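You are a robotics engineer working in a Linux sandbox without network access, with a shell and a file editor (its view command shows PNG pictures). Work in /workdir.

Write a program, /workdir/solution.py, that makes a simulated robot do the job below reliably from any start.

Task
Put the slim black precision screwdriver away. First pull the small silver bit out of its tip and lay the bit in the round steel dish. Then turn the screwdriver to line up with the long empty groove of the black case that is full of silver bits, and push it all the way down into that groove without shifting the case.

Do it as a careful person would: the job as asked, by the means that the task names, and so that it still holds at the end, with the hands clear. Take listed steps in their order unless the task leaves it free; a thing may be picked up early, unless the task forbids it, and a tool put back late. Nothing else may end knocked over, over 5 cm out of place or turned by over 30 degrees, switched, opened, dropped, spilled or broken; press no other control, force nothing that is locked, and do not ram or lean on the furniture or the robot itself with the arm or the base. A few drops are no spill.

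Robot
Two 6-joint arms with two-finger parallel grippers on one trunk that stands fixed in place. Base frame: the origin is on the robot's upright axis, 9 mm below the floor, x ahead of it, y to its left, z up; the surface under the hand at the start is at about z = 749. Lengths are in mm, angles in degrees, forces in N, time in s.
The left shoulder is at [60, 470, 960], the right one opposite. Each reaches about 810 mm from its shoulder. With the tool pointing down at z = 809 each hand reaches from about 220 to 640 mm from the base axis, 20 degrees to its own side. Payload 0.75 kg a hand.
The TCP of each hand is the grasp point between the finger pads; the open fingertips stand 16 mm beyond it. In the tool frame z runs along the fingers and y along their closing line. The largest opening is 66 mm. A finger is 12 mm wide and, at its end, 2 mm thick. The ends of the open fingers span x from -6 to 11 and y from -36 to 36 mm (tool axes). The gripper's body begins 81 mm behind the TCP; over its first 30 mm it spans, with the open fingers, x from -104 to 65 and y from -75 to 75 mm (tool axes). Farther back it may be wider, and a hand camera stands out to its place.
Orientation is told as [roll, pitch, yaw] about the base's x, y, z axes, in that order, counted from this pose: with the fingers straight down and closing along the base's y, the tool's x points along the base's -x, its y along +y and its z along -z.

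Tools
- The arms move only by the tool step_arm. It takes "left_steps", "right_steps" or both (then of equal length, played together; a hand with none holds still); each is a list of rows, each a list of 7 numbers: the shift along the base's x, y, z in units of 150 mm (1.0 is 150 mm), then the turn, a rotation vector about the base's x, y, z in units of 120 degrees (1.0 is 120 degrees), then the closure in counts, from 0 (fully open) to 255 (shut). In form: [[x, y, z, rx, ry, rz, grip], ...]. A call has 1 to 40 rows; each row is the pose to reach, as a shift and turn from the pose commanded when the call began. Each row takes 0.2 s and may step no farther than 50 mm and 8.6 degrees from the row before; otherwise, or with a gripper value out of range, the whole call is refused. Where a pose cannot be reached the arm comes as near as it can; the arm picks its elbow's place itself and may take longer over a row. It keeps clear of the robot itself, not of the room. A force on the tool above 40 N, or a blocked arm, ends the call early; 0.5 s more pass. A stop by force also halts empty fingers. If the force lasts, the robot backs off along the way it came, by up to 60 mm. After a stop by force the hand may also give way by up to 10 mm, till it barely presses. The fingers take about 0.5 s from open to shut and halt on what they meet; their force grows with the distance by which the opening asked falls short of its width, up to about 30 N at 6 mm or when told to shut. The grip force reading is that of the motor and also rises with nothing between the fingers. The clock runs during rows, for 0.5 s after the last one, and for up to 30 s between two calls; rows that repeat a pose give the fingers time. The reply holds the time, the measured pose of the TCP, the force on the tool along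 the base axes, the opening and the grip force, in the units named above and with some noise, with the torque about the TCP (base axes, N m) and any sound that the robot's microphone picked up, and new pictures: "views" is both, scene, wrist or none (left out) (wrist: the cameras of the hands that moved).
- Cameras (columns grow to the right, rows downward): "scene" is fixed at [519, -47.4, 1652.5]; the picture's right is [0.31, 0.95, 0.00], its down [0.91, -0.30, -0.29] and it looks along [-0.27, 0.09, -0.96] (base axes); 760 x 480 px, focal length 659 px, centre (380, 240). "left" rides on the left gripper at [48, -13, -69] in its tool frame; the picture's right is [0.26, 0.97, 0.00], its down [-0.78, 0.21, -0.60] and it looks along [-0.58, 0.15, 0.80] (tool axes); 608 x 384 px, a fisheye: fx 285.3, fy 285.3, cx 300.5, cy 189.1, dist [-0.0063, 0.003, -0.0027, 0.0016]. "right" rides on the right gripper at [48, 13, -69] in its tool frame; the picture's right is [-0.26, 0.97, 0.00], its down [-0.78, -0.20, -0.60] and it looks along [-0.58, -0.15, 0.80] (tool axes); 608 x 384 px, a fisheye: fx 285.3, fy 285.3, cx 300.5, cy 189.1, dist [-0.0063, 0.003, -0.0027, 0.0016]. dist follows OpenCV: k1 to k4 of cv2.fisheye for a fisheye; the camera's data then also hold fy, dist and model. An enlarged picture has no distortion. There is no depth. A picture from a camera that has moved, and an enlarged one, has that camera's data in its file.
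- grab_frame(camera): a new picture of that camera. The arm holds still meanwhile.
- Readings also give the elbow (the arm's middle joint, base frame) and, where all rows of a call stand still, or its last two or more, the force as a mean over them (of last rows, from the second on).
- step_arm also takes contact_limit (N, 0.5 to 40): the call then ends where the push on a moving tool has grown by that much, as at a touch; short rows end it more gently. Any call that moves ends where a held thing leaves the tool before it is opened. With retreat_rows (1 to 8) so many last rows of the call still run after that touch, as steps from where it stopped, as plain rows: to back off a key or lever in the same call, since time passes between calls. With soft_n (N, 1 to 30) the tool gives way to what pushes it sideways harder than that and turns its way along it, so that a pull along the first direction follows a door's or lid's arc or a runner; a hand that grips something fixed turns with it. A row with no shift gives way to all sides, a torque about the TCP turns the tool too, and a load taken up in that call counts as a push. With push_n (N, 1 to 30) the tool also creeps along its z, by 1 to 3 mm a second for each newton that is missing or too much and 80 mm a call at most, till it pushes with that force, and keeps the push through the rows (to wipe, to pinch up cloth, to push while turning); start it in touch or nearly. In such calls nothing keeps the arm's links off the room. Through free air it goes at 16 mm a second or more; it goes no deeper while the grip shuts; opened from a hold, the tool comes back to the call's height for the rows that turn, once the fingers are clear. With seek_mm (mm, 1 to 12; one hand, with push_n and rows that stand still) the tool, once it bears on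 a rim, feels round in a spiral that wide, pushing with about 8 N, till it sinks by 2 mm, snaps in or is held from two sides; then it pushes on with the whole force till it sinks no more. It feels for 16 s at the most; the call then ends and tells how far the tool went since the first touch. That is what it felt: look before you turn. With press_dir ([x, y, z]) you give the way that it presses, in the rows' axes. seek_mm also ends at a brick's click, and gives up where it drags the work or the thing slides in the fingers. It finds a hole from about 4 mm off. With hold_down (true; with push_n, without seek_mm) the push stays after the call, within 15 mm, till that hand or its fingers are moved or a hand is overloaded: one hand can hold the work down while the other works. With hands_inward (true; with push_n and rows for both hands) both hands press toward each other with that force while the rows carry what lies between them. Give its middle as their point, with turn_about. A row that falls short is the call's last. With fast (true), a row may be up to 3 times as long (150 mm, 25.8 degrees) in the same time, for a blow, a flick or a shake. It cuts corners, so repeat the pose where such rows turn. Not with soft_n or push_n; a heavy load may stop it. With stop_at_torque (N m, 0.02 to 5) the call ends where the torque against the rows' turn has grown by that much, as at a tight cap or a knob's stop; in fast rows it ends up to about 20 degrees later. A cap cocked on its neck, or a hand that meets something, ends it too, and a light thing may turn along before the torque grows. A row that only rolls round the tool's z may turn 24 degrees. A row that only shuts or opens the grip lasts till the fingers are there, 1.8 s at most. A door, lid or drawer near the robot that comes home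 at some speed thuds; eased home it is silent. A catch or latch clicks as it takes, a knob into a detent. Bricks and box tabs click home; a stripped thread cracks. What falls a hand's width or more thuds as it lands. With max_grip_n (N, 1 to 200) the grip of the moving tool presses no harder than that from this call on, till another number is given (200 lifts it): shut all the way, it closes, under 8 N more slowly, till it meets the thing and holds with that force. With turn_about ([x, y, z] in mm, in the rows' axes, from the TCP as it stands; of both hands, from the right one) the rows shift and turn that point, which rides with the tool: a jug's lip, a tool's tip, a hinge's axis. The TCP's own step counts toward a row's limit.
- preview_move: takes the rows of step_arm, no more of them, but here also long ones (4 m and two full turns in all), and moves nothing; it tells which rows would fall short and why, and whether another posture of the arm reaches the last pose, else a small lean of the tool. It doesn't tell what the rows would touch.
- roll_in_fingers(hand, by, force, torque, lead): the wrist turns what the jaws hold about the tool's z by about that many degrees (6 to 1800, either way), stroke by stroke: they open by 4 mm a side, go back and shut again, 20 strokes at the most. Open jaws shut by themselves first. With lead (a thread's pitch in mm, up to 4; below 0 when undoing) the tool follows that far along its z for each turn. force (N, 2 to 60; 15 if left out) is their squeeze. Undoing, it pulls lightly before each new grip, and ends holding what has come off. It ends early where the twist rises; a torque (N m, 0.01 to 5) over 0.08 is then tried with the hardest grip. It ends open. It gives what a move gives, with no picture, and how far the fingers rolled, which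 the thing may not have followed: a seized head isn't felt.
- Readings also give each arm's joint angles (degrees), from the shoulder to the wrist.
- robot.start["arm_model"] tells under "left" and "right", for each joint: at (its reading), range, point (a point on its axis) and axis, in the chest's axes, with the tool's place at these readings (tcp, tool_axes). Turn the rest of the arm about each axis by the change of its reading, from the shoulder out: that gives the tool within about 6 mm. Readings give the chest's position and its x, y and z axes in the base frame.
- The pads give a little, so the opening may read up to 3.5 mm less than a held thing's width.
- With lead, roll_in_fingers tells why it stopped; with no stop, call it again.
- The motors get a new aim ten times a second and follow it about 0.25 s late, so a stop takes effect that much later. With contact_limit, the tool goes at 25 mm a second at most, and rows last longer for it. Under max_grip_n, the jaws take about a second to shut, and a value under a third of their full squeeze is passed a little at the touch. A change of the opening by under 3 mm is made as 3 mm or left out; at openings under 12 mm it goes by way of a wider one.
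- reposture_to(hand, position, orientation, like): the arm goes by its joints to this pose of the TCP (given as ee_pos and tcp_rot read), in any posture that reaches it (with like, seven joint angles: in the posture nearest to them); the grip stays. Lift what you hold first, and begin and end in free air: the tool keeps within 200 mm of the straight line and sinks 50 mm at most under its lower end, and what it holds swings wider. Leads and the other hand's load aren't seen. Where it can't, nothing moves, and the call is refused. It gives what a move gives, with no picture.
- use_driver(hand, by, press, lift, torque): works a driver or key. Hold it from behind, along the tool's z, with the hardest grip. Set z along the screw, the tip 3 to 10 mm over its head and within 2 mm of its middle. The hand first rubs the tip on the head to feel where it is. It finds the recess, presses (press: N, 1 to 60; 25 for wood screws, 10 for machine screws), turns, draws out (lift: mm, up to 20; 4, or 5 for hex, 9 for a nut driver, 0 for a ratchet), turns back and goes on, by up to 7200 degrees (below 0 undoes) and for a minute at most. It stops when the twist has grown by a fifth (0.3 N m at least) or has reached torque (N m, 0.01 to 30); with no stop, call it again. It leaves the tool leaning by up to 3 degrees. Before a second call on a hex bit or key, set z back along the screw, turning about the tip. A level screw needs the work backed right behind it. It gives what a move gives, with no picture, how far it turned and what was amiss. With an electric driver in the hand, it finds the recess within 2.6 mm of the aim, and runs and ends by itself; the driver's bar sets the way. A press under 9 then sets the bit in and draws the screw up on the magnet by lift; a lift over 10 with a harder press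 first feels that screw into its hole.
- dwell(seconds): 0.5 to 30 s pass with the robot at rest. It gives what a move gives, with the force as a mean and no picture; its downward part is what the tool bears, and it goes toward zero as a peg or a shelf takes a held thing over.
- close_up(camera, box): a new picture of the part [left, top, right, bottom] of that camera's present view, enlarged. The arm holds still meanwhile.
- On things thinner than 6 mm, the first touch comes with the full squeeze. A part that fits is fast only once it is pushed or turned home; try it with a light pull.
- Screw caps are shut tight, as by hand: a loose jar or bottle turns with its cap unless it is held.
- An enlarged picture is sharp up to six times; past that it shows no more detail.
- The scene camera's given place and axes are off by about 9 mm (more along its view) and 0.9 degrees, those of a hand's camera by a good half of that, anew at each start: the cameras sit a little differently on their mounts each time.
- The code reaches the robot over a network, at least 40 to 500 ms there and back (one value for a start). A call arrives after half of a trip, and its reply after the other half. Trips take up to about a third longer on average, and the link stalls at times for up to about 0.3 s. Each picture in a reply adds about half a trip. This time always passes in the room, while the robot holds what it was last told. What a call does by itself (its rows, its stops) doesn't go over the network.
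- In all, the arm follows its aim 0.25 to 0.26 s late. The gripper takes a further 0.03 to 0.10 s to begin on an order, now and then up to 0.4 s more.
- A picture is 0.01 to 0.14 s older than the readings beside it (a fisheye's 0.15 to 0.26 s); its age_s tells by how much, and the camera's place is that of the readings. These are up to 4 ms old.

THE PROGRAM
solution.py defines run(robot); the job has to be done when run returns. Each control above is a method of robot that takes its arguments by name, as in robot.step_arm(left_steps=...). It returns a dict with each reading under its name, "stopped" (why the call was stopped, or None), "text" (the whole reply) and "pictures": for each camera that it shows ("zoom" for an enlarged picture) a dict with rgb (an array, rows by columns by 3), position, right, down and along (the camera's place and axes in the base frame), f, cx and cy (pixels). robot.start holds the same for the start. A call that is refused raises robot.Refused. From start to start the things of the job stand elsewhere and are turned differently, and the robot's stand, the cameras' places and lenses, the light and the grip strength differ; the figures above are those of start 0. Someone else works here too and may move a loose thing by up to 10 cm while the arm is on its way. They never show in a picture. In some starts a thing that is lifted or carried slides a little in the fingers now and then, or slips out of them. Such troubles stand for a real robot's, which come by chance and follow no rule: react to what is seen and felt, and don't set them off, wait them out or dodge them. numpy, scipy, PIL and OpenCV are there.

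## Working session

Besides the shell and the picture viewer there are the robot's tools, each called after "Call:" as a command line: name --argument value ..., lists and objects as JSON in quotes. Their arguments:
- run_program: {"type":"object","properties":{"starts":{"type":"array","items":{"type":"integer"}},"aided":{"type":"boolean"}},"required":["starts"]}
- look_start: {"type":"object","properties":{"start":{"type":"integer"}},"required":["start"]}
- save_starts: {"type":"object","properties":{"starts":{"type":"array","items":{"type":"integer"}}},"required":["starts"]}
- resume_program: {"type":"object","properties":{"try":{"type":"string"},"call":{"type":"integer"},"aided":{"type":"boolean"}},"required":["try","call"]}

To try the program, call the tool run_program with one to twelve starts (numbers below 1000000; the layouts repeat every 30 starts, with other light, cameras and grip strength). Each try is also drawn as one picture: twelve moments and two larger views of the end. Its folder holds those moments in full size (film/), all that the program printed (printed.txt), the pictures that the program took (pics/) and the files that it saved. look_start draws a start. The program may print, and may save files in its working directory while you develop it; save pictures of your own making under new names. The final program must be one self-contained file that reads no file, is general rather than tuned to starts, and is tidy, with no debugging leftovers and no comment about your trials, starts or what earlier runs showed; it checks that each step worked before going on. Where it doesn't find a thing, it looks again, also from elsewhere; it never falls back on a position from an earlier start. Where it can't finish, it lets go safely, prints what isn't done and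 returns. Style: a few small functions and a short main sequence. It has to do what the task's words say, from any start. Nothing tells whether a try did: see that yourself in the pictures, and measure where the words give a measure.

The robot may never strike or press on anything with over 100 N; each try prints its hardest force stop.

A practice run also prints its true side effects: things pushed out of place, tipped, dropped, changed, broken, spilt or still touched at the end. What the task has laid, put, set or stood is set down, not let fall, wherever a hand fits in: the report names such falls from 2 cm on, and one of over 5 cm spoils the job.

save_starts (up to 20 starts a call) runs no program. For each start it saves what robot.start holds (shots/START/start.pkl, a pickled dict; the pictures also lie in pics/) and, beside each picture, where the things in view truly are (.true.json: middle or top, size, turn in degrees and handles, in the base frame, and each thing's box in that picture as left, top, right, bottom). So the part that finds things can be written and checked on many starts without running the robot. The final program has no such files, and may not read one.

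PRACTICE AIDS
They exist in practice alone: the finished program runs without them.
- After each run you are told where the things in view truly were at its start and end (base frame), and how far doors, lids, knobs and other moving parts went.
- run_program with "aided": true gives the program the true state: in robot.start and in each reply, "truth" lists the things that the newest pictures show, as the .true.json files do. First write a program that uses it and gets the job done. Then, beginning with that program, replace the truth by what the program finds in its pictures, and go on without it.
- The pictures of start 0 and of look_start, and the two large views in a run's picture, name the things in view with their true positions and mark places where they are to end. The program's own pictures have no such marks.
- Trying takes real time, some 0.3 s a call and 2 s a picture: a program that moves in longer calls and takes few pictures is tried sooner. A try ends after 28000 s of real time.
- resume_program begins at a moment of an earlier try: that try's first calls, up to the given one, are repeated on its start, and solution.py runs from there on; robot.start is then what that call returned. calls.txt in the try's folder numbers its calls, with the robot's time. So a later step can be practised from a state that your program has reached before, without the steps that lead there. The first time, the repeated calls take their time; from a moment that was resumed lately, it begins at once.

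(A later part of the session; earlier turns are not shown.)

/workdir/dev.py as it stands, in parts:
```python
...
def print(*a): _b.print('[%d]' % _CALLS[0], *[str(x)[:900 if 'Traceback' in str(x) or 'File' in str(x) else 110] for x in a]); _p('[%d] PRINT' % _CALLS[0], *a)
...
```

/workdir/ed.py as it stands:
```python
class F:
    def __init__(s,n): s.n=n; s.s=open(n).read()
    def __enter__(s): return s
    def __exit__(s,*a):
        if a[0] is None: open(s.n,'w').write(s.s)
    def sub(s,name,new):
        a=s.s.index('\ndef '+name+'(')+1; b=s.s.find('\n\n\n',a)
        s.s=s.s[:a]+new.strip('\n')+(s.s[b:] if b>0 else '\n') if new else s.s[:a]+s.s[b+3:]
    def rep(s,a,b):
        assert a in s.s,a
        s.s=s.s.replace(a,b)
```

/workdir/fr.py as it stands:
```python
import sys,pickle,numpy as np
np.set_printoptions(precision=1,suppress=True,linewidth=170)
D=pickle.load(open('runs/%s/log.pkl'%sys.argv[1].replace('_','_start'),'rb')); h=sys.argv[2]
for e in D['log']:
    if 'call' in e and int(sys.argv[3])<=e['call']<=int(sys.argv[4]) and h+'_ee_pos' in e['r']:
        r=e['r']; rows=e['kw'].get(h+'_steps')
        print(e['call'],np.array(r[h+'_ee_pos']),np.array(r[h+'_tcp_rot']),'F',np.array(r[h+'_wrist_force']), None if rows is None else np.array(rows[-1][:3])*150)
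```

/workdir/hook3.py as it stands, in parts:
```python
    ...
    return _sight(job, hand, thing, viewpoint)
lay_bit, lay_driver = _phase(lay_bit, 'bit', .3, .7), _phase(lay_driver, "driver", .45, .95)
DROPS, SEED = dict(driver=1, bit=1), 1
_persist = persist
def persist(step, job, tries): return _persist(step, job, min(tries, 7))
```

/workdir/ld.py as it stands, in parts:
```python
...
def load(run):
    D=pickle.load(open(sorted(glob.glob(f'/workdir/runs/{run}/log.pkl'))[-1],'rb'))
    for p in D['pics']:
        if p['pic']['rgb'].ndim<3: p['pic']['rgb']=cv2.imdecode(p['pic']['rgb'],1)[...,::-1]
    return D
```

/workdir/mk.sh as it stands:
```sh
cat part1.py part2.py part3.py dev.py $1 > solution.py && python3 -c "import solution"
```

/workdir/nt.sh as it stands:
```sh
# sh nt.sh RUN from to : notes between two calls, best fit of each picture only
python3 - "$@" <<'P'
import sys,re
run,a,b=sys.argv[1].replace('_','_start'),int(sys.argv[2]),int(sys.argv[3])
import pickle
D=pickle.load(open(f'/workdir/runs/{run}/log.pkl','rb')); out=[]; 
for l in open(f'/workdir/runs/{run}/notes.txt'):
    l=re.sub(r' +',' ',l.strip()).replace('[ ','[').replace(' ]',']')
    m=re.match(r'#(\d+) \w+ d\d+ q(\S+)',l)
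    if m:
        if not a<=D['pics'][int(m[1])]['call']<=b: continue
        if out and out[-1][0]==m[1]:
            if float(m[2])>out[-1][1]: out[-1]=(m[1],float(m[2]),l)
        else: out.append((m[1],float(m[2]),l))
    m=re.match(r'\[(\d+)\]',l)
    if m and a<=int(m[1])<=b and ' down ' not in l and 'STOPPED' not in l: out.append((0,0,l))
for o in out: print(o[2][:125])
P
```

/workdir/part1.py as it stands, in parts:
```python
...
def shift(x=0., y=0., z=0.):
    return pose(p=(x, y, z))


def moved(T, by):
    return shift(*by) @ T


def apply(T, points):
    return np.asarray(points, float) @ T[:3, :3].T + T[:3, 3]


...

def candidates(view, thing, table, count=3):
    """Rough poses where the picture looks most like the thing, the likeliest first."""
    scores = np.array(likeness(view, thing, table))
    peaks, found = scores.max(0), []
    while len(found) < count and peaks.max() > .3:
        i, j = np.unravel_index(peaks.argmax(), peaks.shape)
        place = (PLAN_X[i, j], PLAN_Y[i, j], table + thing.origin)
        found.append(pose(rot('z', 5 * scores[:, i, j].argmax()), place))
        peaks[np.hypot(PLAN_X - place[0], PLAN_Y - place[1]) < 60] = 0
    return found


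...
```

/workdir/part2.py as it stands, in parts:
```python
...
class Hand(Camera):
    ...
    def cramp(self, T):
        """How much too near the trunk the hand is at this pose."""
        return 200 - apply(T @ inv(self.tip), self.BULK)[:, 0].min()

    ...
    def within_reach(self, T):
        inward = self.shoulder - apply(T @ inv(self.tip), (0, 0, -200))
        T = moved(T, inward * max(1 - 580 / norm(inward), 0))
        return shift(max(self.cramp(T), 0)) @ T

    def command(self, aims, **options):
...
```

View /workdir/v/a.png

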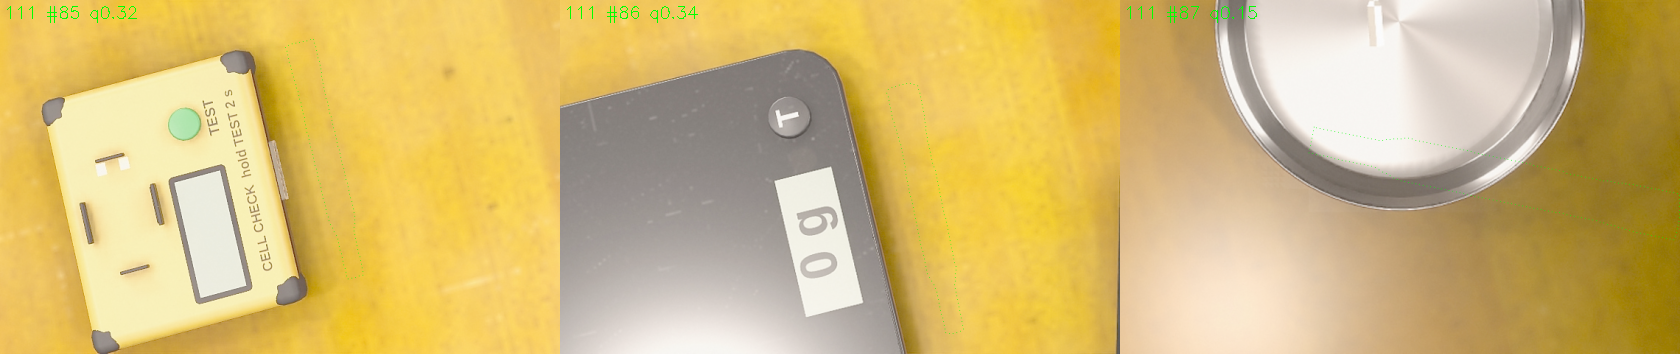

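```bash
cd /workdir && cat > e14.py <<'EOF'
from ed import F
with F('part1.py') as f:
    f.rep('def candidates(view, thing, table, count=3):', 'def candidates(view, thing, table):')
    f.rep('while len(found) < count and peaks.max() > .3:', 'while len(found) < (3 if view.fisheye else 10) and peaks.max() > .25:')
EOF
python3 e14.py; sh mk.sh; sed -n 318,326p runs/050_start111/calls.txt | cut -c1-150
```

```text
318 425.6 s step_arm
319 427.4 s step_arm
320 429.0 s dwell
321 430.6 s step_arm
322 434.6 s step_arm
323 434.8 s close_up
324 435.2 s grab_frame
325 435.4 s grab_frame
326 436.6 s close_up
```

Call:
resume_program --try "050_start111" --call 323 --aided true

```text
start 111: the program ran to its end; ended at 951 s after 384 calls; force stops 6, the hardest at 40 N; side effects: none; picture: runs/051_start111/film.png
truly, at the start (base frame, mm): precision screwdriver middle [472.0, 8.0, 754.0], turned 1.0 degrees; steel parts dish middle [363.0, 187.0, 762.0], turned 144.0 degrees; bit case groove top [368.0, -130.0, 755.0], turned 161.0 degrees; nut socket bit middle [370.0, -185.0, 769.0], turned 161.0 degrees; thick hex bit middle [374.0, -175.0, 769.0], turned 161.0 degrees; nut socket bit middle [384.0, -190.0, 769.0], turned 161.0 degrees; thin hex bit middle [377.0, -165.0, 769.0], turned 161.0 degrees; flat-tip bit middle [381.0, -154.0, 769.0], turned 161.0 degrees; thick hex bit middle [387.0, -180.0, 769.0], turned 161.0 degrees; nut socket bit middle [388.0, -134.0, 769.0], turned 161.0 degrees; nut socket bit middle [397.0, -195.0, 769.0], turned 161.0 degrees; pointed bit middle [385.0, -144.0, 769.0], turned 161.0 degrees; thin hex bit middle [391.0, -170.0, 769.0], turned 161.0 degrees; flat-tip bit middle [395.0, -159.0, 769.0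], turned 161.0 degrees; nut socket bit middle [402.0, -139.0, 769.0], turned 161.0 degrees; thick hex bit middle [401.0, -185.0, 769.0], turned 161.0 degrees
truly, at the end (base frame, mm): precision screwdriver middle [366.0, -128.0, 761.0], turned -18.0 degrees; steel parts dish middle [363.0, 187.0, 762.0], turned 144.0 degrees; bit case groove top [367.0, -129.0, 755.0], turned 161.0 degrees; nut socket bit middle [370.0, -185.0, 769.0], turned 161.0 degrees; nut socket bit middle [384.0, -190.0, 769.0], turned 161.0 degrees; nut socket bit middle [397.0, -194.0, 769.0], turned 161.0 degrees; nut socket bit middle [411.0, -199.0, 769.0], turned 161.0 degrees; cross-head bit middle [368.0, 182.0, 763.0], turned -16.0 degrees; nut socket bit middle [425.0, -204.0, 769.0], turned 161.0 degrees; thick hex bit middle [387.0, -179.0, 769.0], turned 161.0 degrees; thick hex bit middle [401.0, -184.0, 769.0], turned 161.0 degrees; thick hex bit middle [415.0, -189.0, 769.0], turned 161.0 degrees; thick hex bit middle [428.0, -194.0, 769.0], turned 161.0 degrees; thin hex bit middle [377.0, -164.0, 769.0], turned 161.0 degrees; thin hex bit middle [391.0, -169.0, 769.0], turned 161.0 degrees; thin hex bit middle [405.0, -174.0, 769.0], turned 161.0 degrees
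truly, parts that move: charger start button slides from 0 (shut) to 2 (open) mm: -0 at the start, -0 to -0 on the way, -0 at the end; checker test button slides from 0 (shut) to 2 (open) mm: -0 at the start, -0 to -0 on the way, -0 at the end; kitchen scale tare button slides from 0 (shut) to 2 (open) mm: -0 at the start, -0 to -0 on the way, -0 at the end
[41] pull_bit: the left hand does not get to its place
[64] pull_bit: the left hand does not get to its place
[89] pull_bit: the screwdriver is no longer where the left hand saw it
[115] pull_bit: the left hand does not get to its place
[130] pull_bit: the left arm was stopped: stopped in row 3 (left hand): the force on the tool passed its limit at 40
[138] pull_bit: the left arm was stopped: stopped in row 3 (left hand): the force on the tool passed its limit at 40
[146] pull_bit: the left arm was stopped: stopped in row 3 (left hand): the force on the tool passed its limit at 40
[154] pull_bit: the left arm was stopped: stopped in row 3 (left hand): the force on the tool passed its limit at 40
[163] pull_bit: the left arm was stopped: stopped in row 3 (left hand): the force on the tool passed its limit at 40
[172] pull_bit: the left arm was stopped: stopped in row 3 (left hand): the force on the tool passed its limit at 40
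[313] lay_bit: the bit is neither in the dish nor on the table
```

```bash
cd /workdir && sh nt.sh 051_111 15 215 | grep -v '#' | cut -c1-130 | head -50; python3 fr.py 051_111 left 24 42; python3 fr.py 051_111 left 116 139; ls runs/051_start111/film
```

```text
[25] scene error [-18.3 1. 0.] spot [332.5 19.5 740.]
[25] == done look_around
[25] handover left [54.1 -0. 171.7]
[41] PRINT pull_bit: the left hand does not get to its place
[45] by case None
[46] TRUE [28.5 160. 6.] 90 groove [367. -129. 161.]
[50] handover left [54.1 -0. 171.7]
[64] PRINT pull_bit: the left hand does not get to its place
[68] by case None
[69] TRUE [26.3 150.8 6.] 91 groove [367. -129. 161.]
[71] handover left [54.1 -0. 171.7]
[89] PRINT pull_bit: the screwdriver is no longer where the left hand saw it
[93] by case None
[94] TRUE [26.3 150.8 6.] 91 groove [367. -129. 161.]
[96] handover left [54.1 -0. 171.7]
[115] PRINT pull_bit: the left hand does not get to its place
[119] by case None
[120] TRUE [23.3 141.3 6.] 91 groove [367. -129. 161.]
[122] handover left [0. 15. 0.]
[130] PRINT pull_bit: the left arm was stopped: stopped in row 3 (left hand): the force on the tool passed its limit at 40 N 
[131] handover left [0. 15. 0.]
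[138] PRINT pull_bit: the left arm was stopped: stopped in row 3 (left hand): the force on the tool passed its limit at 40 N 
[139] handover left [0. 15. 0.]
[146] PRINT pull_bit: the left arm was stopped: stopped in row 3 (left hand): the force on the tool passed its limit at 40 N 
[147] handover left [0. 15. 0.]
[154] PRINT pull_bit: the left arm was stopped: stopped in row 3 (left hand): the force on the tool passed its limit at 40 N 
[155] handover left [0. 15. 0.]
[163] PRINT pull_bit: the left arm was stopped: stopped in row 3 (left hand): the force on the tool passed its limit at 40 N 
[164] handover left [0. 15. 0.]
[172] PRINT pull_bit: the left arm was stopped: stopped in row 3 (left hand): the force on the tool passed its limit at 40 N 
[173] handover left [0. 15. 0.]
[207] at grasp [-8. -1.3 -6.5] want [-8. 0. -4.7] [8.6 -16.6 2.9]
26 [252.9 509.7 955.6] [-0.5 -0.5  0.1] F [-3.  -0.4 -2.2] [-1.1 -0.4 -4.9]
27 [280.2  21.7 866.5] [  -1.2   -8.2 -127.3] F [-10.6  19.3  -0.9] [  24.5 -493.   -84.2]
28 [279.9  16.1 873.4] [  -0.3   -7.7 -127.4] F [-1.7  3.7 -8.8] [ 0.7 -6.5 27.8]
33 [279.4  16.6 873.3] [  -0.6   -7.7 -127.4] F [-4.3  8.2 -3.8] [ -0.7   3.8 -14.2]
34 [239.4 -30.8 829.6] [  -0.5  -36.7 -125.4] F [ 2.3 -4.   6.7] [-40.1 -44.8 -58.3]
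36 [223.5 -59.6 782.4] [  -0.5  -37.4 -125.1] F [-7.9 16.9  7.2] [-12.6 -34.9 -40.8]
37 [228.6 -62.1 785.1] [   0.6  -37.7 -125.4] F [-5.9  9.2 -0.5] [ 8.7 -4.6 15.6]
38 [228.8 -63.2 786.3] [   0.6  -38.  -125.2] F [-7.6 10.8 -0.9] [-1.8 -0.9  1.1]
39 [227.5 -62.  786.5] [  -0.4  -37.8 -124.7] F [-7.2 12.9 -0.6] [-1.9  3.  -1.9]
41 [226.4 -76.2 774.3] [   1.3  -37.2 -125.5] F [-7.4 24.1 17.8] [-10.7 -14.  -38.8]
42 [226.6 -76.7 774.3] [   1.4  -37.2 -125.6] F [-7.9 25.3 18.3] None
116 [236.5 -83.8 774.4] [   1.1  -38.  -125.1] F [-5.8 24.  17.3] None
117 [228.9 -83.6 831.1] [   0.4  -37.4 -125.5] F [-0.5  1.9 -9.6] [ 2.5 -4.6 95.8]
118 [244.3 497.6 970.6] [ 0.6  0.1 -1.5] F [-9.8 -2.7 -8.3] [ 16.7 595.9 108.6]
123 [243.9 498.7 971.2] [ 0.6  0.1 -1.5] F [ 0.8 -0.2 -4.6] [-1.5 -0.8  1.8]
124 [254.5 221.  914.1] [ 5.7 -2.8 25.7] F [-7.8 12.8 -3.8] [  10.1 -281.6  -55.9]
125 [261.9 -63.1 859.4] [ 0.  -9.5 54. ] F [-10.6  36.1  -2.4] [   6.3 -283.5  -51.3]
130 [260.8 -58.4 861.5] [ 0.9 -9.7 54.2] F [-10.9  35.1  -3.1] [ 2.1  7.3 47.4]
131 [260.6 -58.8 861.4] [ 0.9 -9.8 54.1] F [-5.  18.1  0.3] None
132 [260.3 -58.9 861.4] [ 0.9 -9.8 54.1] F [-10.7  36.7  -2.9] [-0.2 -0.4 -0.1]
133 [261.3 -68.1 869.9] [-0.7 -7.7 54. ] F [-12.4  35.7  -3.3] [ 2.9 -7.6  8.3]
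138 [260.3 -56.4 868. ] [ 1.  -9.  54.1] F [-11.7  35.9  -3.2] [ 0.2 15.5 23.6]
139 [260.4 -56.5 867.8] [ 1.  -9.  54.1] F [-11.6  36.1  -2.5] None
00_0s.png
01_48s.png
02_92s.png
03_173s.png
04_270s.png
05_414s.png
06_464s.png
07_526s.png
08_576s.png
09_651s.png
10_801s.png
11_951s.png
```

```bash
cd /workdir && python3 - <<'EOF'
import pickle
D=pickle.load(open('/workdir/runs/051_start111/log.pkl','rb'))
fn={l['call']:l for l in D['log'] if 'call' in l}
print([(i,p['call'],fn[p['call']]['fn'][:4],fn[p['call']]['kw']['camera']) for i,p in enumerate(D['pics']) if 28<p['call']<42 or 124<p['call']<131])
for c in (41,125,130): print(fn[c]['r']['text'][:700], fn[c]['r']['time_s']); print()
EOF
python3 -c "
import cv2,numpy as np
a,b=cv2.imread('runs/051_start111/film/08_576s.png'),cv2.imread('runs/051_start111/film/09_651s.png'); cv2.imwrite('v/c.png',np.hstack([a,b])); print(a.shape)"
```

```text
[(22, 29, 'grab', 'left'), (23, 30, 'clos', 'left'), (24, 31, 'clos', 'left'), (25, 32, 'clos', 'left'), (26, 35, 'clos', 'left'), (27, 40, 'clos', 'left'), (55, 126, 'grab', 'left'), (56, 127, 'clos', 'left'), (57, 128, 'clos', 'left'), (58, 129, 'clos', 'left')]
time_s: 489.4
left_ee_pos: [226.4, -76.2, 774.3]
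left_tcp_rot: [1.3, -37.2, -125.5]
left_wrist_force: [-7.4, 24.1, 17.8]
left_wrist_torque: [0.12, -0.16, 0.03]
left_finger_gap: 24.3
left_grip_force: 0.2
left_joint angles: [62.4, 48.4, 0.0, 78.9, 49.2, 44.3, -96.5]
left_elbow: [181.9, 236.1, 1115.0]
left hand out of reach, approached as far as the arm can: row 3 (row 3: the arm would meet the robot's body; short by 3.0 mm and 0.0 degrees)
right_ee_pos: [253.7, -504.6, 968.9]
right_tcp_rot: [1.3, -0.4, 0.4]
right_wrist_force: [11.9, 0.1, 1.8]
right_wrist_torque: [-0.18, -0.34, 0.0]
right_finger_gap: 66.0
right_grip_force: 0.1
right_joint angles: [-11.6, -28.7, 0.0, 134.8, 1.4, 73.9, -12.4]
rig 489.4

time_s: 626.6
left_ee_pos: [261.9, -63.1, 859.4]
left_tcp_rot: [0.0, -9.5, 54.0]
left_wrist_force: [-10.6, 36.1, -2.4]
left_mean force: [-9.54, 30.1, -1.83]
left_wrist_torque: [-0.44, -0.05, -0.07]
left_finger_gap: 65.4
left_grip_force: 0.0
left_joint angles: [72.0, 59.6, 0.0, 31.2, -7.7, 94.8, 125.7]
left_elbow: [149.1, 195.0, 1060.0]
right_ee_pos: [253.4, -504.5, 968.7]
right_tcp_rot: [1.3, -0.3, 0.4]
right_wrist_force: [12.0, -1.0, 1.8]
right_mean force: [10.84, -0.4, 1.34]
right_wrist_torque: [-0.13, -0.32, -0.02]
right_finger_gap: 66.0
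right_grip_force: 0.1
right_joint angles: [-11.6, -28.7, 0.0, 134.9, 1.4, 73.9, -12.4]
right_elbow: [-30.1, -452.0, 1252.0]
left joints allow a turn abou 626.6

time_s: 631.4
left_ee_pos: [260.8, -58.4, 861.5]
left_tcp_rot: [0.9, -9.7, 54.2]
left_wrist_force: [-10.9, 35.1, -3.1]
left_wrist_torque: [-0.39, -0.01, -0.03]
left_finger_gap: 65.4
left_grip_force: 0.1
left_joint angles: [71.8, 58.5, 0.0, 32.9, -7.3, 95.0, 125.7]
left_elbow: [150.0, 196.8, 1066.1]
right_ee_pos: [253.5, -504.6, 968.6]
right_tcp_rot: [1.3, -0.4, 0.5]
right_wrist_force: [0.5, 2.5, 1.9]
right_wrist_torque: [-0.04, 0.37, -0.02]
right_finger_gap: 66.0
right_grip_force: 0.1
right_joint angles: [-11.6, -28.7, 0.0, 134.9, 1.4, 73.8, -12.5]
right_elbow: [-30.1, -452.0, 1252.0]
left joints allow a turn about the tool's z of: [300.0, -50.0]
chest position: [-0.2, -0.1, 960.0]
chest axe 631.4

(400, 640, 3)
```

View /workdir/v/c.png

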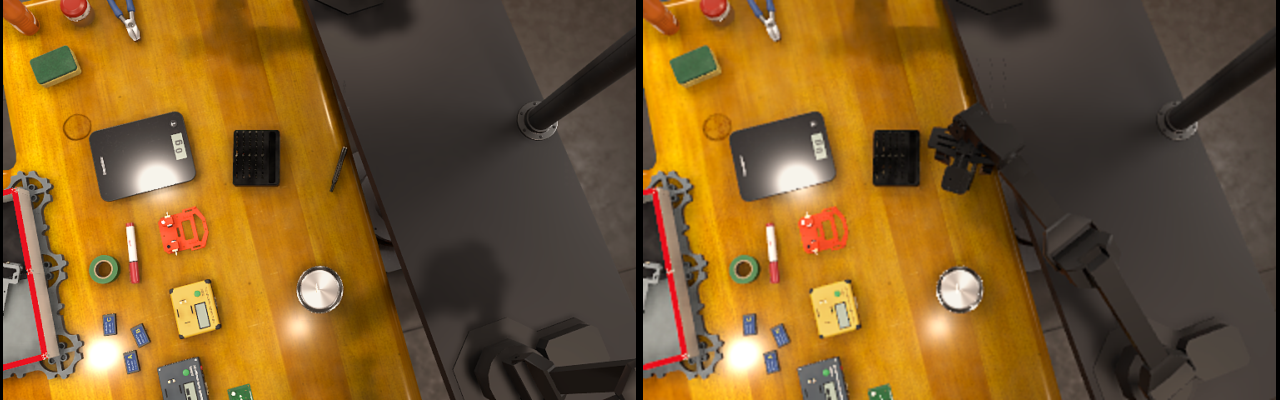

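```bash
cd /workdir && cat > e15.py <<'EOF'
from ed import F
with F('part2.py') as f:
    f.rep('''        inward = self.shoulder - apply(T @ inv(self.tip), (0, 0, -200))
        T = moved(T, inward * max(1 - 580 / norm(inward), 0))
        return shift(max(self.cramp(T), 0)) @ T
''', '''        """The pose, shifted till the arm is neither stretched straight nor too near the trunk."""
        for _ in range(3):
            inward = self.shoulder - apply(T @ inv(self.tip), (0, 0, -200))
            T = moved(T, inward * max(1 - 575 / norm(inward), 0))
            T = shift(max(self.cramp(T), 0)) @ T
        return T
''')
EOF
python3 e15.py; sed -i 's/dict(driver=1, bit=1), 1/dict(driver=1, bit=0), 5/; s/"driver", .45, .95/"driver", .6, 1./; s/min(tries, 7)/min(tries, 9)/' hook3.py; sh mk.sh hook3.py
```

```text
(no output)
```

Call:
run_program --starts '[80,81,82,83,84,85,86,87]' --aided true

```text
start 80: the program ran to its end; ended at 330 s after 238 calls; force stops 0; side effects: none; picture: runs/052_start80/film.png
truly, at the start (base frame, mm): precision screwdriver middle [493.0, -34.0, 745.0], turned 0.0 degrees; steel parts dish middle [463.0, 153.0, 754.0], turned 115.0 degrees; bit case groove top [387.0, -171.0, 746.0], turned 160.0 degrees; nut socket bit middle [388.0, -227.0, 760.0], turned 160.0 degrees; nut socket bit middle [402.0, -232.0, 760.0], turned 160.0 degrees; nut socket bit middle [416.0, -237.0, 760.0], turned 160.0 degrees; thick hex bit middle [392.0, -216.0, 760.0], turned 160.0 degrees; thick hex bit middle [406.0, -221.0, 760.0], turned 160.0 degrees; nut socket bit middle [429.0, -242.0, 760.0], turned 160.0 degrees; thin hex bit middle [396.0, -206.0, 760.0], turned 160.0 degrees; thick hex bit middle [419.0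, -226.0, 760.0], turned 160.0 degrees; thin hex bit middle [410.0, -211.0, 760.0], turned 160.0 degrees; nut socket bit middle [443.0, -247.0, 760.0], turned 160.0 degrees; flat-tip bit middle [400.0, -196.0, 760.0], turned 160.0 degrees; thin hex bit middle [423.0, -216.0, 760.0], turned 160.0 degrees; thick hex bit middle [433.0, -231.0, 760.0], turned 160.0 degrees
truly, at the end (base frame, mm): precision screwdriver middle [386.0, -171.0, 752.0], turned -111.0 degrees; steel parts dish middle [463.0, 153.0, 754.0], turned 115.0 degrees; bit case groove top [386.0, -170.0, 746.0], turned 159.0 degrees; nut socket bit middle [387.0, -226.0, 760.0], turned 159.0 degrees; nut socket bit middle [415.0, -236.0, 760.0], turned 159.0 degrees; nut socket bit middle [428.0, -241.0, 760.0], turned 159.0 degrees; nut socket bit middle [442.0, -247.0, 760.0], turned 159.0 degrees; thick hex bit middle [392.0, -216.0, 760.0], turned 159.0 degrees; thick hex bit middle [405.0, -221.0, 760.0], turned 159.0 degrees; thick hex bit middle [419.0, -226.0, 760.0], turned 159.0 degrees; thick hex bit middle [432.0, -231.0, 760.0], turned 159.0 degrees; thick hex bit middle [446.0, -236.0, 760.0], turned 159.0 degrees; thin hex bit middle [395.0, -206.0, 760.0], turned 159.0 degrees; thin hex bit middle [409.0, -211.0, 760.0], turned 159.0 degrees; thin hex bit middle [423.0, -216.0, 760.0], turned 159.0 degrees; thin hex bit middle [436.0, -221.0, 760.0], turned 159.0 degrees
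truly, parts that move: checker test button slides from 0 (shut) to 2 (open) mm: -0 at the start, -0 to -0 on the way, -0 at the end
[95] stow_driver: forced drop 0.95

start 81: the program ran to its end; ended at 724 s after 415 calls; force stops 0; side effects: bit case was pushed out of place; picture: runs/052_start81/film.png
truly, at the start (base frame, mm): precision screwdriver middle [472.0, 8.0, 754.0], turned 1.0 degrees; steel parts dish middle [363.0, 187.0, 762.0], turned 144.0 degrees; bit case groove top [368.0, -130.0, 755.0], turned 161.0 degrees; kitchen scale tare button middle [555.0, -279.0, 767.0], slid to -0.0 (shut 0.0, open 2.0); nut socket bit middle [425.0, -205.0, 769.0], turned 161.0 degrees; nut socket bit middle [411.0, -200.0, 769.0], turned 161.0 degrees; thick hex bit middle [428.0, -194.0, 769.0], turned 161.0 degrees; nut socket bit middle [397.0, -195.0, 769.0], turned 161.0 degrees; thick hex bit middle [415.0, -190.0, 769.0], turned 161.0 degrees; thin hex bit middle [432.0, -184.0, 769.0], turned 161.0 degrees; thin hex bit middle [418.0, -179.0, 769.0], turned 161.0 degrees; nut socket bit middle [384.0, -190.0, 769.0], turned 161.0 degrees; flat-tip bit middle [436.0, -174.0, 769.0], turned 161.0 degrees; thick hex bit middle [401.0, -185.0, 769.0], turned 161.0 degrees; flat-tip bit middle [422.0, -169.0, 769.0], turned 161.0 degrees; pointed bit middle [439.0, -163.0, 769.0], turned 161.0 degrees
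truly, at the end (base frame, mm): precision screwdriver middle [340.0, 14.0, 774.0], turned -106.0 degrees; steel parts dish middle [363.0, 187.0, 762.0], turned 144.0 degrees; bit case groove top [306.0, 13.0, 755.0], turned 70.0 degrees; cross-head bit middle [366.0, 180.0, 763.0], turned 166.0 degrees; pliers middle [594.0, -595.0, 756.0], turned 96.0 degrees; kitchen scale tare button middle [555.0, -279.0, 767.0], slid to -0.0 (shut 0.0, open 2.0); motor driver board middle [601.0, 360.0, 753.0], turned -4.0 degrees
truly, parts that move: kitchen scale tare button slides from 0 (shut) to 2 (open) mm: -0 at the start, -0 to -0 on the way, -0 at the end; charger start button slides from 0 (shut) to 2 (open) mm: -0 at the start, -0 to -0 on the way, -0 at the end; checker test button slides from 0 (shut) to 2 (open) mm: -0 at the start, -0 to -0 on the way, -0 at the end
[142] stow_driver: forced drop 0.60
[212] stow_driver: the right hand does not see the screwdriver
[217] stow_driver: the scene camera does not see the case where it was
[251] stow_driver: the screwdriver is nowhere to be seen
[283] stow_driver: the screwdriver is nowhere to be seen
[316] stow_driver: the screwdriver is nowhere to be seen
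[349] stow_driver: the screwdriver is nowhere to be seen
[382] stow_driver: the screwdriver is nowhere to be seen
[414] stow_driver: the screwdriver is nowhere to be seen
[415] Not done: push the screwdriver into the groove

start 82: the program ran to its end; ended at 500 s after 383 calls; force stops 0; side effects: driver on the floor; picture: runs/052_start82/film.png
truly, at the start (base frame, mm): precision screwdriver middle [445.0, 47.0, 753.0], turned 0.0 degrees; steel parts dish middle [267.0, 247.0, 761.0], turned -57.0 degrees; bit case groove top [339.0, -90.0, 753.0], turned 160.0 degrees; nut socket bit middle [382.0, -161.0, 768.0], turned 160.0 degrees; nut socket bit middle [368.0, -156.0, 768.0], turned 160.0 degrees; nut socket bit middle [395.0, -166.0, 768.0], turned 160.0 degrees; nut socket bit middle [354.0, -151.0, 767.0], turned 160.0 degrees; nut socket bit middle [341.0, -146.0, 768.0], turned 160.0 degrees; thick hex bit middle [385.0, -150.0, 768.0], turned 160.0 degrees; thick hex bit middle [372.0, -145.0, 768.0], turned 160.0 degrees; thick hex bit middle [399.0, -155.0, 768.0], turned 160.0 degrees; thick hex bit middle [358.0, -140.0, 768.0], turned 160.0 degrees; thick hex bit middle [344.0, -135.0, 768.0], turned 160.0 degrees; thin hex bit middle [389.0, -140.0, 768.0], turned 160.0 degrees; thin hex bit middle [375.0, -135.0, 768.0], turned 160.0 degrees; thin hex bit middle [403.0, -145.0, 768.0], turned 160.0 degrees
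truly, at the end (base frame, mm): steel parts dish middle [265.0, 247.0, 761.0], turned -56.0 degrees; bit case groove top [339.0, -90.0, 753.0], turned 160.0 degrees; cross-head bit middle [265.0, 244.0, 762.0], turned -25.0 degrees; pliers middle [560.0, -559.0, 754.0], turned 95.0 degrees; motor driver board middle [578.0, 396.0, 752.0], turned -5.0 degrees; nut socket bit middle [382.0, -161.0, 768.0], turned 160.0 degrees; nut socket bit middle [395.0, -166.0, 768.0], turned 160.0 degrees; nut socket bit middle [368.0, -156.0, 768.0], turned 160.0 degrees; brass tip cleaner middle [587.0, 657.0, 759.0], turned -5.0 degrees; nut socket bit middle [354.0, -151.0, 767.0], turned 160.0 degrees; nut socket bit middle [341.0, -146.0, 768.0], turned 160.0 degrees; kitchen scale tare button middle [525.0, -241.0, 766.0], slid to -0.0 (shut 0.0, open 2.0); thick hex bit middle [385.0, -150.0, 768.0], turned 160.0 degrees; thick hex bit middle [399.0, -155.0, 768.0], turned 160.0 degrees; thick hex bit middle [372.0, -145.0, 768.0], turned 160.0 degrees; thick hex bit middle [358.0, -140.0, 768.0], turned 160.0 degrees
truly, parts that move: kitchen scale tare button slides from 0 (shut) to 2 (open) mm: -0 at the start, -0 to -0 on the way, -0 at the end; checker test button slides from 0 (shut) to 2 (open) mm: -0 at the start, -0 to -0 on the way, -0 at the end; charger start button slides from 0 (shut) to 2 (open) mm: -0 at the start, -0 to -0 on the way, -0 at the end
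[141] stow_driver: forced drop 0.72
[173] stow_driver: the screwdriver is nowhere to be seen
[203] stow_driver: the screwdriver is nowhere to be seen
[233] stow_driver: the screwdriver is nowhere to be seen
[263] stow_driver: the screwdriver is nowhere to be seen
[293] stow_driver: the screwdriver is nowhere to be seen
[322] stow_driver: the screwdriver is nowhere to be seen
[352] stow_driver: the screwdriver is nowhere to be seen
[382] stow_driver: the screwdriver is nowhere to be seen
[383] Not done: push the screwdriver into the groove

start 83: the program ran to its end; ended at 534 s after 362 calls; force stops 0; side effects: bit tipped; bit tipped; bit was pushed out of place; bit was pushed out of place; picture: runs/052_start83/film.png
truly, at the start (base frame, mm): precision screwdriver middle [460.0, 119.0, 741.0], turned 10.0 degrees; steel parts dish middle [461.0, 325.0, 749.0], turned 162.0 degrees; bit case groove top [379.0, -34.0, 742.0], turned 170.0 degrees; nut socket bit middle [405.0, -91.0, 756.0], turned 170.0 degrees; nut socket bit middle [391.0, -88.0, 756.0], turned 170.0 degrees; nut socket bit middle [419.0, -94.0, 756.0], turned 170.0 degrees; nut socket bit middle [434.0, -96.0, 756.0], turned 170.0 degrees; thick hex bit middle [407.0, -80.0, 756.0], turned 170.0 degrees; nut socket bit middle [448.0, -99.0, 756.0], turned 170.0 degrees; thick hex bit middle [393.0, -78.0, 756.0], turned 170.0 degrees; thick hex bit middle [421.0, -83.0, 756.0], turned 170.0 degrees; thick hex bit middle [435.0, -85.0, 756.0], turned 170.0 degrees; thin hex bit middle [409.0, -69.0, 756.0], turned 170.0 degrees; thin hex bit middle [395.0, -67.0, 756.0], turned 170.0 degrees; thin hex bit middle [423.0, -72.0, 756.0], turned 170.0 degrees;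 thick hex bit middle [450.0, -88.0, 756.0], turned 170.0 degrees
truly, at the end (base frame, mm): precision screwdriver middle [378.0, -34.0, 748.0], turned -10.0 degrees; steel parts dish middle [461.0, 325.0, 749.0], turned 162.0 degrees; bit case groove top [376.0, -33.0, 742.0], turned 171.0 degrees; motor driver board middle [531.0, 486.0, 740.0], turned 5.0 degrees; soldering iron stand middle [568.0, 580.0, 758.0], turned 5.0 degrees; brass tip cleaner middle [494.0, 744.0, 748.0], turned -175.0 degrees; solder reel middle [528.0, 683.0, 746.0], turned 25.0 degrees; soldering iron middle [600.0, 583.0, 770.0], turned 8.0 degrees; charger start button middle [635.0, 400.0, 762.0], slid to -0.0 (shut 0.0, open 2.0)
truly, parts that move: charger start button slides from 0 (shut) to 2 (open) mm: -0 at the start, -0 to -0 on the way, -0 at the end; checker test button slides from 0 (shut) to 2 (open) mm: -0 at the start, -0 to -0 on the way, -0 at the end
[144] stow_driver: forced drop 0.78
[223] stow_driver: the right arm was stopped: stopped in row 4 (right hand): the held thing left the tool; the comma

start 84: the program ran to its end; ended at 600 s after 428 calls; force stops 0; side effects: driver was not pressed home; picture: runs/052_start84/film.png
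truly, at the start (base frame, mm): precision screwdriver middle [442.0, 73.0, 750.0], turned 6.0 degrees; steel parts dish middle [296.0, 285.0, 759.0], turned 133.0 degrees; bit case groove top [349.0, -74.0, 751.0], turned 166.0 degrees; nut socket bit middle [357.0, -129.0, 765.0], turned 166.0 degrees; nut socket bit middle [371.0, -133.0, 765.0], turned 166.0 degrees; checker test button middle [578.0, 184.0, 772.0], slid to -0.0 (shut 0.0, open 2.0); thick hex bit middle [360.0, -118.0, 765.0], turned 166.0 degrees; thin hex bit middle [362.0, -108.0, 765.0], turned 166.0 degrees; nut socket bit middle [370.0, -76.0, 765.0], turned 166.0 degrees; nut socket bit middle [385.0, -136.0, 765.0], turned 166.0 degrees; thick hex bit middle [374.0, -122.0, 765.0], turned 166.0 degrees; flat-tip bit middle [365.0, -97.0, 765.0], turned 166.0 degrees; thin hex bit middle [376.0, -111.0, 765.0], turned 166.0 degrees; pointed bit middle [368.0, -87.0, 765.0], turned 166.0 degrees; nut socket bit middle [385.0, -80.0, 765.0], turned 166.0 degrees; flat-tip bit middle [379.0, -101.0, 765.0], turned 166.0 degrees
truly, at the end (base frame, mm): precision screwdriver middle [184.0, 73.0, 751.0], turned -63.0 degrees; steel parts dish middle [296.0, 285.0, 759.0], turned 133.0 degrees; bit case groove top [349.0, -74.0, 751.0], turned 166.0 degrees; cross-head bit middle [294.0, 284.0, 760.0], turned 173.0 degrees; motor driver board middle [540.0, 434.0, 750.0], turned 1.0 degrees; soldering iron stand middle [584.0, 524.0, 768.0], turned 1.0 degrees; pliers middle [616.0, -518.0, 752.0], turned 101.0 degrees; soldering iron middle [616.0, 524.0, 779.0], turned 4.0 degrees; nut socket bit middle [357.0, -129.0, 765.0], turned 166.0 degrees; nut socket bit middle [371.0, -133.0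, 765.0], turned 166.0 degrees; nut socket bit middle [385.0, -136.0, 765.0], turned 166.0 degrees; nut socket bit middle [399.0, -140.0, 765.0], turned 166.0 degrees; nut socket bit middle [413.0, -143.0, 765.0], turned 166.0 degrees
truly, parts that move: checker test button slides from 0 (shut) to 2 (open) mm: -0 at the start, -0 to -0 on the way, -0 at the end; charger start button slides from 0 (shut) to 2 (open) mm: -0 at the start, -0 to -0 on the way, -0 at the end; black clamp screw turns from 0 (shut) to 771 (open) degrees: 0 at the start, 0 to 0 on the way, 0 at the end
[120] stow_driver: forced drop 0.87
[155] stow_driver: the screwdriver is nowhere to be seen
[189] stow_driver: the screwdriver is nowhere to be seen
[223] stow_driver: the screwdriver is nowhere to be seen
[274] stow_driver: the left hand does not see the screwdriver
[309] stow_driver: the screwdriver is nowhere to be seen
[342] stow_driver: the screwdriver is nowhere to be seen
[393] stow_driver: the left hand does not see the screwdriver
[427] stow_driver: the screwdriver is nowhere to be seen
[428] Not done: push the screwdriver into the groove

start 85: the program ran to its end; ended at 571 s after 334 calls; force stops 0; side effects: driver on the floor; picture: runs/052_start85/film.png
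truly, at the start (base frame, mm): precision screwdriver middle [504.0, -41.0, 754.0], turned 0.0 degrees; steel parts dish middle [372.0, 215.0, 763.0], turned -76.0 degrees; bit case groove top [397.0, -177.0, 755.0], turned 159.0 degrees; nut socket bit middle [453.0, -253.0, 769.0], turned 160.0 degrees; nut socket bit middle [439.0, -248.0, 769.0], turned 160.0 degrees; nut socket bit middle [426.0, -243.0, 769.0], turned 160.0 degrees; nut socket bit middle [412.0, -238.0, 769.0], turned 160.0 degrees; nut socket bit middle [399.0, -233.0, 769.0], turned 160.0 degrees; thick hex bit middle [457.0, -243.0, 769.0], turned 160.0 degrees; thick hex bit middle [443.0, -238.0, 769.0], turned 160.0 degrees; thick hex bit middle [430.0, -233.0, 769.0], turned 160.0 degrees; thick hex bit middle [416.0, -228.0, 769.0], turned 160.0 degrees; thick hex bit middle [402.0, -223.0, 769.0], turned 160.0 degrees; thin hex bit middle [461.0, -233.0, 769.0], turned 160.0 degrees; thin hex bit middle [447.0, -228.0, 769.0], turned 160.0 degrees; thin hex bit middle [433.0, -223.0, 769.0], turned 160.0 degrees
truly, at the end (base frame, mm): precision screwdriver middle [-55.0, -487.0, 15.0], turned 12.0 degrees; steel parts dish middle [371.0, 215.0, 763.0], turned -76.0 degrees; bit case groove top [397.0, -177.0, 755.0], turned 159.0 degrees; nut socket bit middle [399.0, -233.0, 769.0], turned 160.0 degrees; nut socket bit middle [412.0, -238.0, 769.0], turned 160.0 degrees; nut socket bit middle [426.0, -243.0, 769.0], turned 160.0 degrees; nut socket bit middle [439.0, -248.0, 769.0], turned 160.0 degrees; cross-head bit middle [371.0, 212.0, 764.0], turned 173.0 degrees; nut socket bit middle [453.0, -253.0, 769.0], turned 160.0 degrees; thick hex bit middle [402.0, -223.0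, 769.0], turned 160.0 degrees; thick hex bit middle [416.0, -228.0, 769.0], turned 160.0 degrees; thick hex bit middle [430.0, -233.0, 769.0], turned 160.0 degrees; thin hex bit middle [406.0, -213.0, 769.0], turned 160.0 degrees; thin hex bit middle [420.0, -218.0, 769.0], turned 160.0 degrees; thin hex bit middle [433.0, -223.0, 769.0], turned 160.0 degrees; flat-tip bit middle [410.0, -202.0, 769.0], turned 160.0 degrees
truly, parts that move: checker test button slides from 0 (shut) to 2 (open) mm: -0 at the start, -0 to -0 on the way, -0 at the end; charger start button slides from 0 (shut) to 2 (open) mm: -0 at the start, -0 to -0 on the way, -0 at the end; kitchen scale tare button slides from 0 (shut) to 2 (open) mm: -0 at the start, -0 to -0 on the way, -0 at the end
[48] pull_bit: the right arm was stopped: stopped in row 4 (right hand): the held thing left the tool; the commande
[127] stow_driver: forced drop 0.63
[155] stow_driver: the left hand cannot reach the screwdriver
[176] stow_driver: the left hand does not see the screwdriver
[203] stow_driver: the screwdriver is nowhere to be seen
[229] stow_driver: the screwdriver is nowhere to be seen
[255] stow_driver: the screwdriver is nowhere to be seen
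[281] stow_driver: the screwdriver is nowhere to be seen
[307] stow_driver: the screwdriver is nowhere to be seen
[333] stow_driver: the screwdriver is nowhere to be seen
[334] Not done: push the screwdriver into the groove

start 86: the program ran to its end; ended at 656 s after 427 calls; force stops 0; side effects: driver on the floor; picture: runs/052_start86/film.png
truly, at the start (base frame, mm): precision screwdriver middle [478.0, 96.0, 749.0], turned 11.0 degrees; steel parts dish middle [393.0, 336.0, 757.0], turned 156.0 degrees; bit case groove top [400.0, -59.0, 750.0], turned 171.0 degrees; nut socket bit middle [413.0, -113.0, 764.0], turned 171.0 degrees; thick hex bit middle [414.0, -102.0, 764.0], turned 171.0 degrees; nut socket bit middle [427.0, -115.0, 764.0], turned 171.0 degrees; thin hex bit middle [416.0, -91.0, 764.0], turned 171.0 degrees; thick hex bit middle [429.0, -105.0, 764.0], turned 171.0 degrees; flat-tip bit middle [418.0, -81.0, 764.0], turned 171.0 degrees; nut socket bit middle [441.0, -118.0, 764.0], turned 171.0 degrees; thin hex bit middle [430.0, -94.0, 764.0], turned 171.0 degrees; pointed bit middle [420.0, -70.0, 764.0], turned 171.0 degrees; nut socket bit middle [421.0, -59.0, 764.0], turned 171.0 degrees; flat-tip bit middle [432.0, -83.0, 764.0], turned 171.0 degrees; thick hex bit middle [443.0, -107.0, 764.0], turned 171.0 degrees; pointed bit middle [434.0, -72.0, 764.0], turned 171.0 degrees
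truly, at the end (base frame, mm): precision screwdriver middle [290.0, -38.0, 10.0], turned 68.0 degrees; steel parts dish middle [393.0, 336.0, 757.0], turned 156.0 degrees; bit case groove top [400.0, -59.0, 750.0], turned 171.0 degrees; cross-head bit middle [396.0, 335.0, 758.0], turned 9.0 degrees; motor driver board middle [542.0, 464.0, 749.0], turned 6.0 degrees; brass tip cleaner middle [500.0, 721.0, 755.0], turned 6.0 degrees; soldering iron stand middle [578.0, 559.0, 766.0], turned 6.0 degrees; solder reel middle [536.0, 660.0, 755.0], turned 26.0 degrees; soldering iron middle [609.0, 562.0, 778.0], turned 10.0 degrees
truly, parts that move: checker test button slides from 0 (shut) to 2 (open) mm: -0 at the start, -0 to -0 on the way, -0 at the end; charger start button slides from 0 (shut) to 2 (open) mm: -0 at the start, -0 to -0 on the way, -0 at the end; kitchen scale tare button slides from 0 (shut) to 2 (open) mm: -0 at the start, -0 to -0 on the way, -0 at the end
[46] pull_bit: the left arm was stopped: stopped in row 4 (left hand): the held thing left the tool; the commanded 
[121] pull_bit: the right arm was stopped: stopped in row 4 (right hand): the held thing left the tool; the commande
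[211] stow_driver: forced drop 0.75
[240] stow_driver: the screwdriver is nowhere to be seen
[266] stow_driver: the screwdriver is nowhere to be seen
[292] stow_driver: the screwdriver is nowhere to be seen
[320] stow_driver: the screwdriver is nowhere to be seen
[347] stow_driver: the screwdriver is nowhere to be seen
[374] stow_driver: the screwdriver is nowhere to be seen
[399] stow_driver: the screwdriver is nowhere to be seen
[426] stow_driver: the screwdriver is nowhere to be seen
[427] Not done: push the screwdriver into the groove

start 87: the program ran to its end; ended at 814 s after 508 calls; force stops 0; side effects: none; picture: runs/052_start87/film.png
truly, at the start (base frame, mm): precision screwdriver middle [539.0, 15.0, 750.0], turned 1.0 degrees; steel parts dish middle [531.0, 288.0, 759.0], turned -127.0 degrees; bit case groove top [437.0, -124.0, 751.0], turned 162.0 degrees; nut socket bit middle [454.0, -185.0, 765.0], turned 162.0 degrees; nut socket bit middle [440.0, -180.0, 765.0], turned 162.0 degrees; thick hex bit middle [458.0, -174.0, 765.0], turned 162.0 degrees; thick hex bit middle [444.0, -170.0, 765.0], turned 162.0 degrees; nut socket bit middle [513.0, -147.0, 765.0], turned 162.0 degrees; nut socket bit middle [499.0, -142.0, 765.0], turned 162.0 degrees; kitchen scale tare button middle [627.0, -270.0, 763.0], slid to -0.0 (shut 0.0, open 2.0); nut socket bit middle [485.0, -137.0, 765.0], turned 162.0 degrees; nut socket bit middle [471.0, -133.0, 765.0], turned 162.0 degrees; nut socket bit middle [458.0, -128.0, 765.0], turned 162.0 degrees; bit case middle [471.0, -136.0, 754.0], turned 162.0 degrees; thick hex bit middle [461.0, -118.0, 765.0], turned 162.0 degrees; thin hex bit middle [465.0, -108.0, 765.0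], turned 162.0 degrees
truly, at the end (base frame, mm): precision screwdriver middle [438.0, -124.0, 757.0], turned -19.0 degrees; steel parts dish middle [530.0, 288.0, 759.0], turned -127.0 degrees; bit case groove top [438.0, -124.0, 751.0], turned 161.0 degrees; cross-head bit middle [527.0, 289.0, 760.0], turned -171.0 degrees; nut socket bit middle [469.0, -189.0, 765.0], turned 162.0 degrees; nut socket bit middle [482.0, -193.0, 765.0], turned 162.0 degrees; nut socket bit middle [496.0, -198.0, 765.0], turned 162.0 degrees; thick hex bit middle [458.0, -174.0, 765.0], turned 162.0 degrees; thick hex bit middle [472.0, -178.0, 765.0], turned 161.0 degrees; thick hex bit middle [486.0, -183.0, 765.0], turned 161.0 degrees; thin hex bit middle [448.0, -159.0, 765.0], turned 162.0 degrees; thin hex bit middle [462.0, -164.0, 765.0], turned 161.0 degrees; thick hex bit middle [500.0, -188.0, 765.0], turned 162.0 degrees
truly, parts that move: kitchen scale tare button slides from 0 (shut) to 2 (open) mm: -0 at the start, -0 to -0 on the way, -0 at the end; charger start button slides from 0 (shut) to 2 (open) mm: -0 at the start, -0 to -0 on the way, -0 at the end; checker test button slides from 0 (shut) to 2 (open) mm: -0 at the start, -0 to -0 on the way, -0 at the end
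[153] stow_driver: forced drop 0.63
[191] stow_driver: the right arm was stopped: stopped in row 4 (right hand): the held thing left the tool; the comma
[224] stow_driver: the screwdriver lay too close to the case to be gripped
[301] stow_driver: the right arm was stopped: stopped in row 4 (right hand): the held thing left the tool; the comma
[330] stow_driver: the right arm was stopped: stopped in row 8 (right hand): the held thing left the tool; the comma
[373] stow_driver: the screwdriver lay too close to the case to be gripped
```

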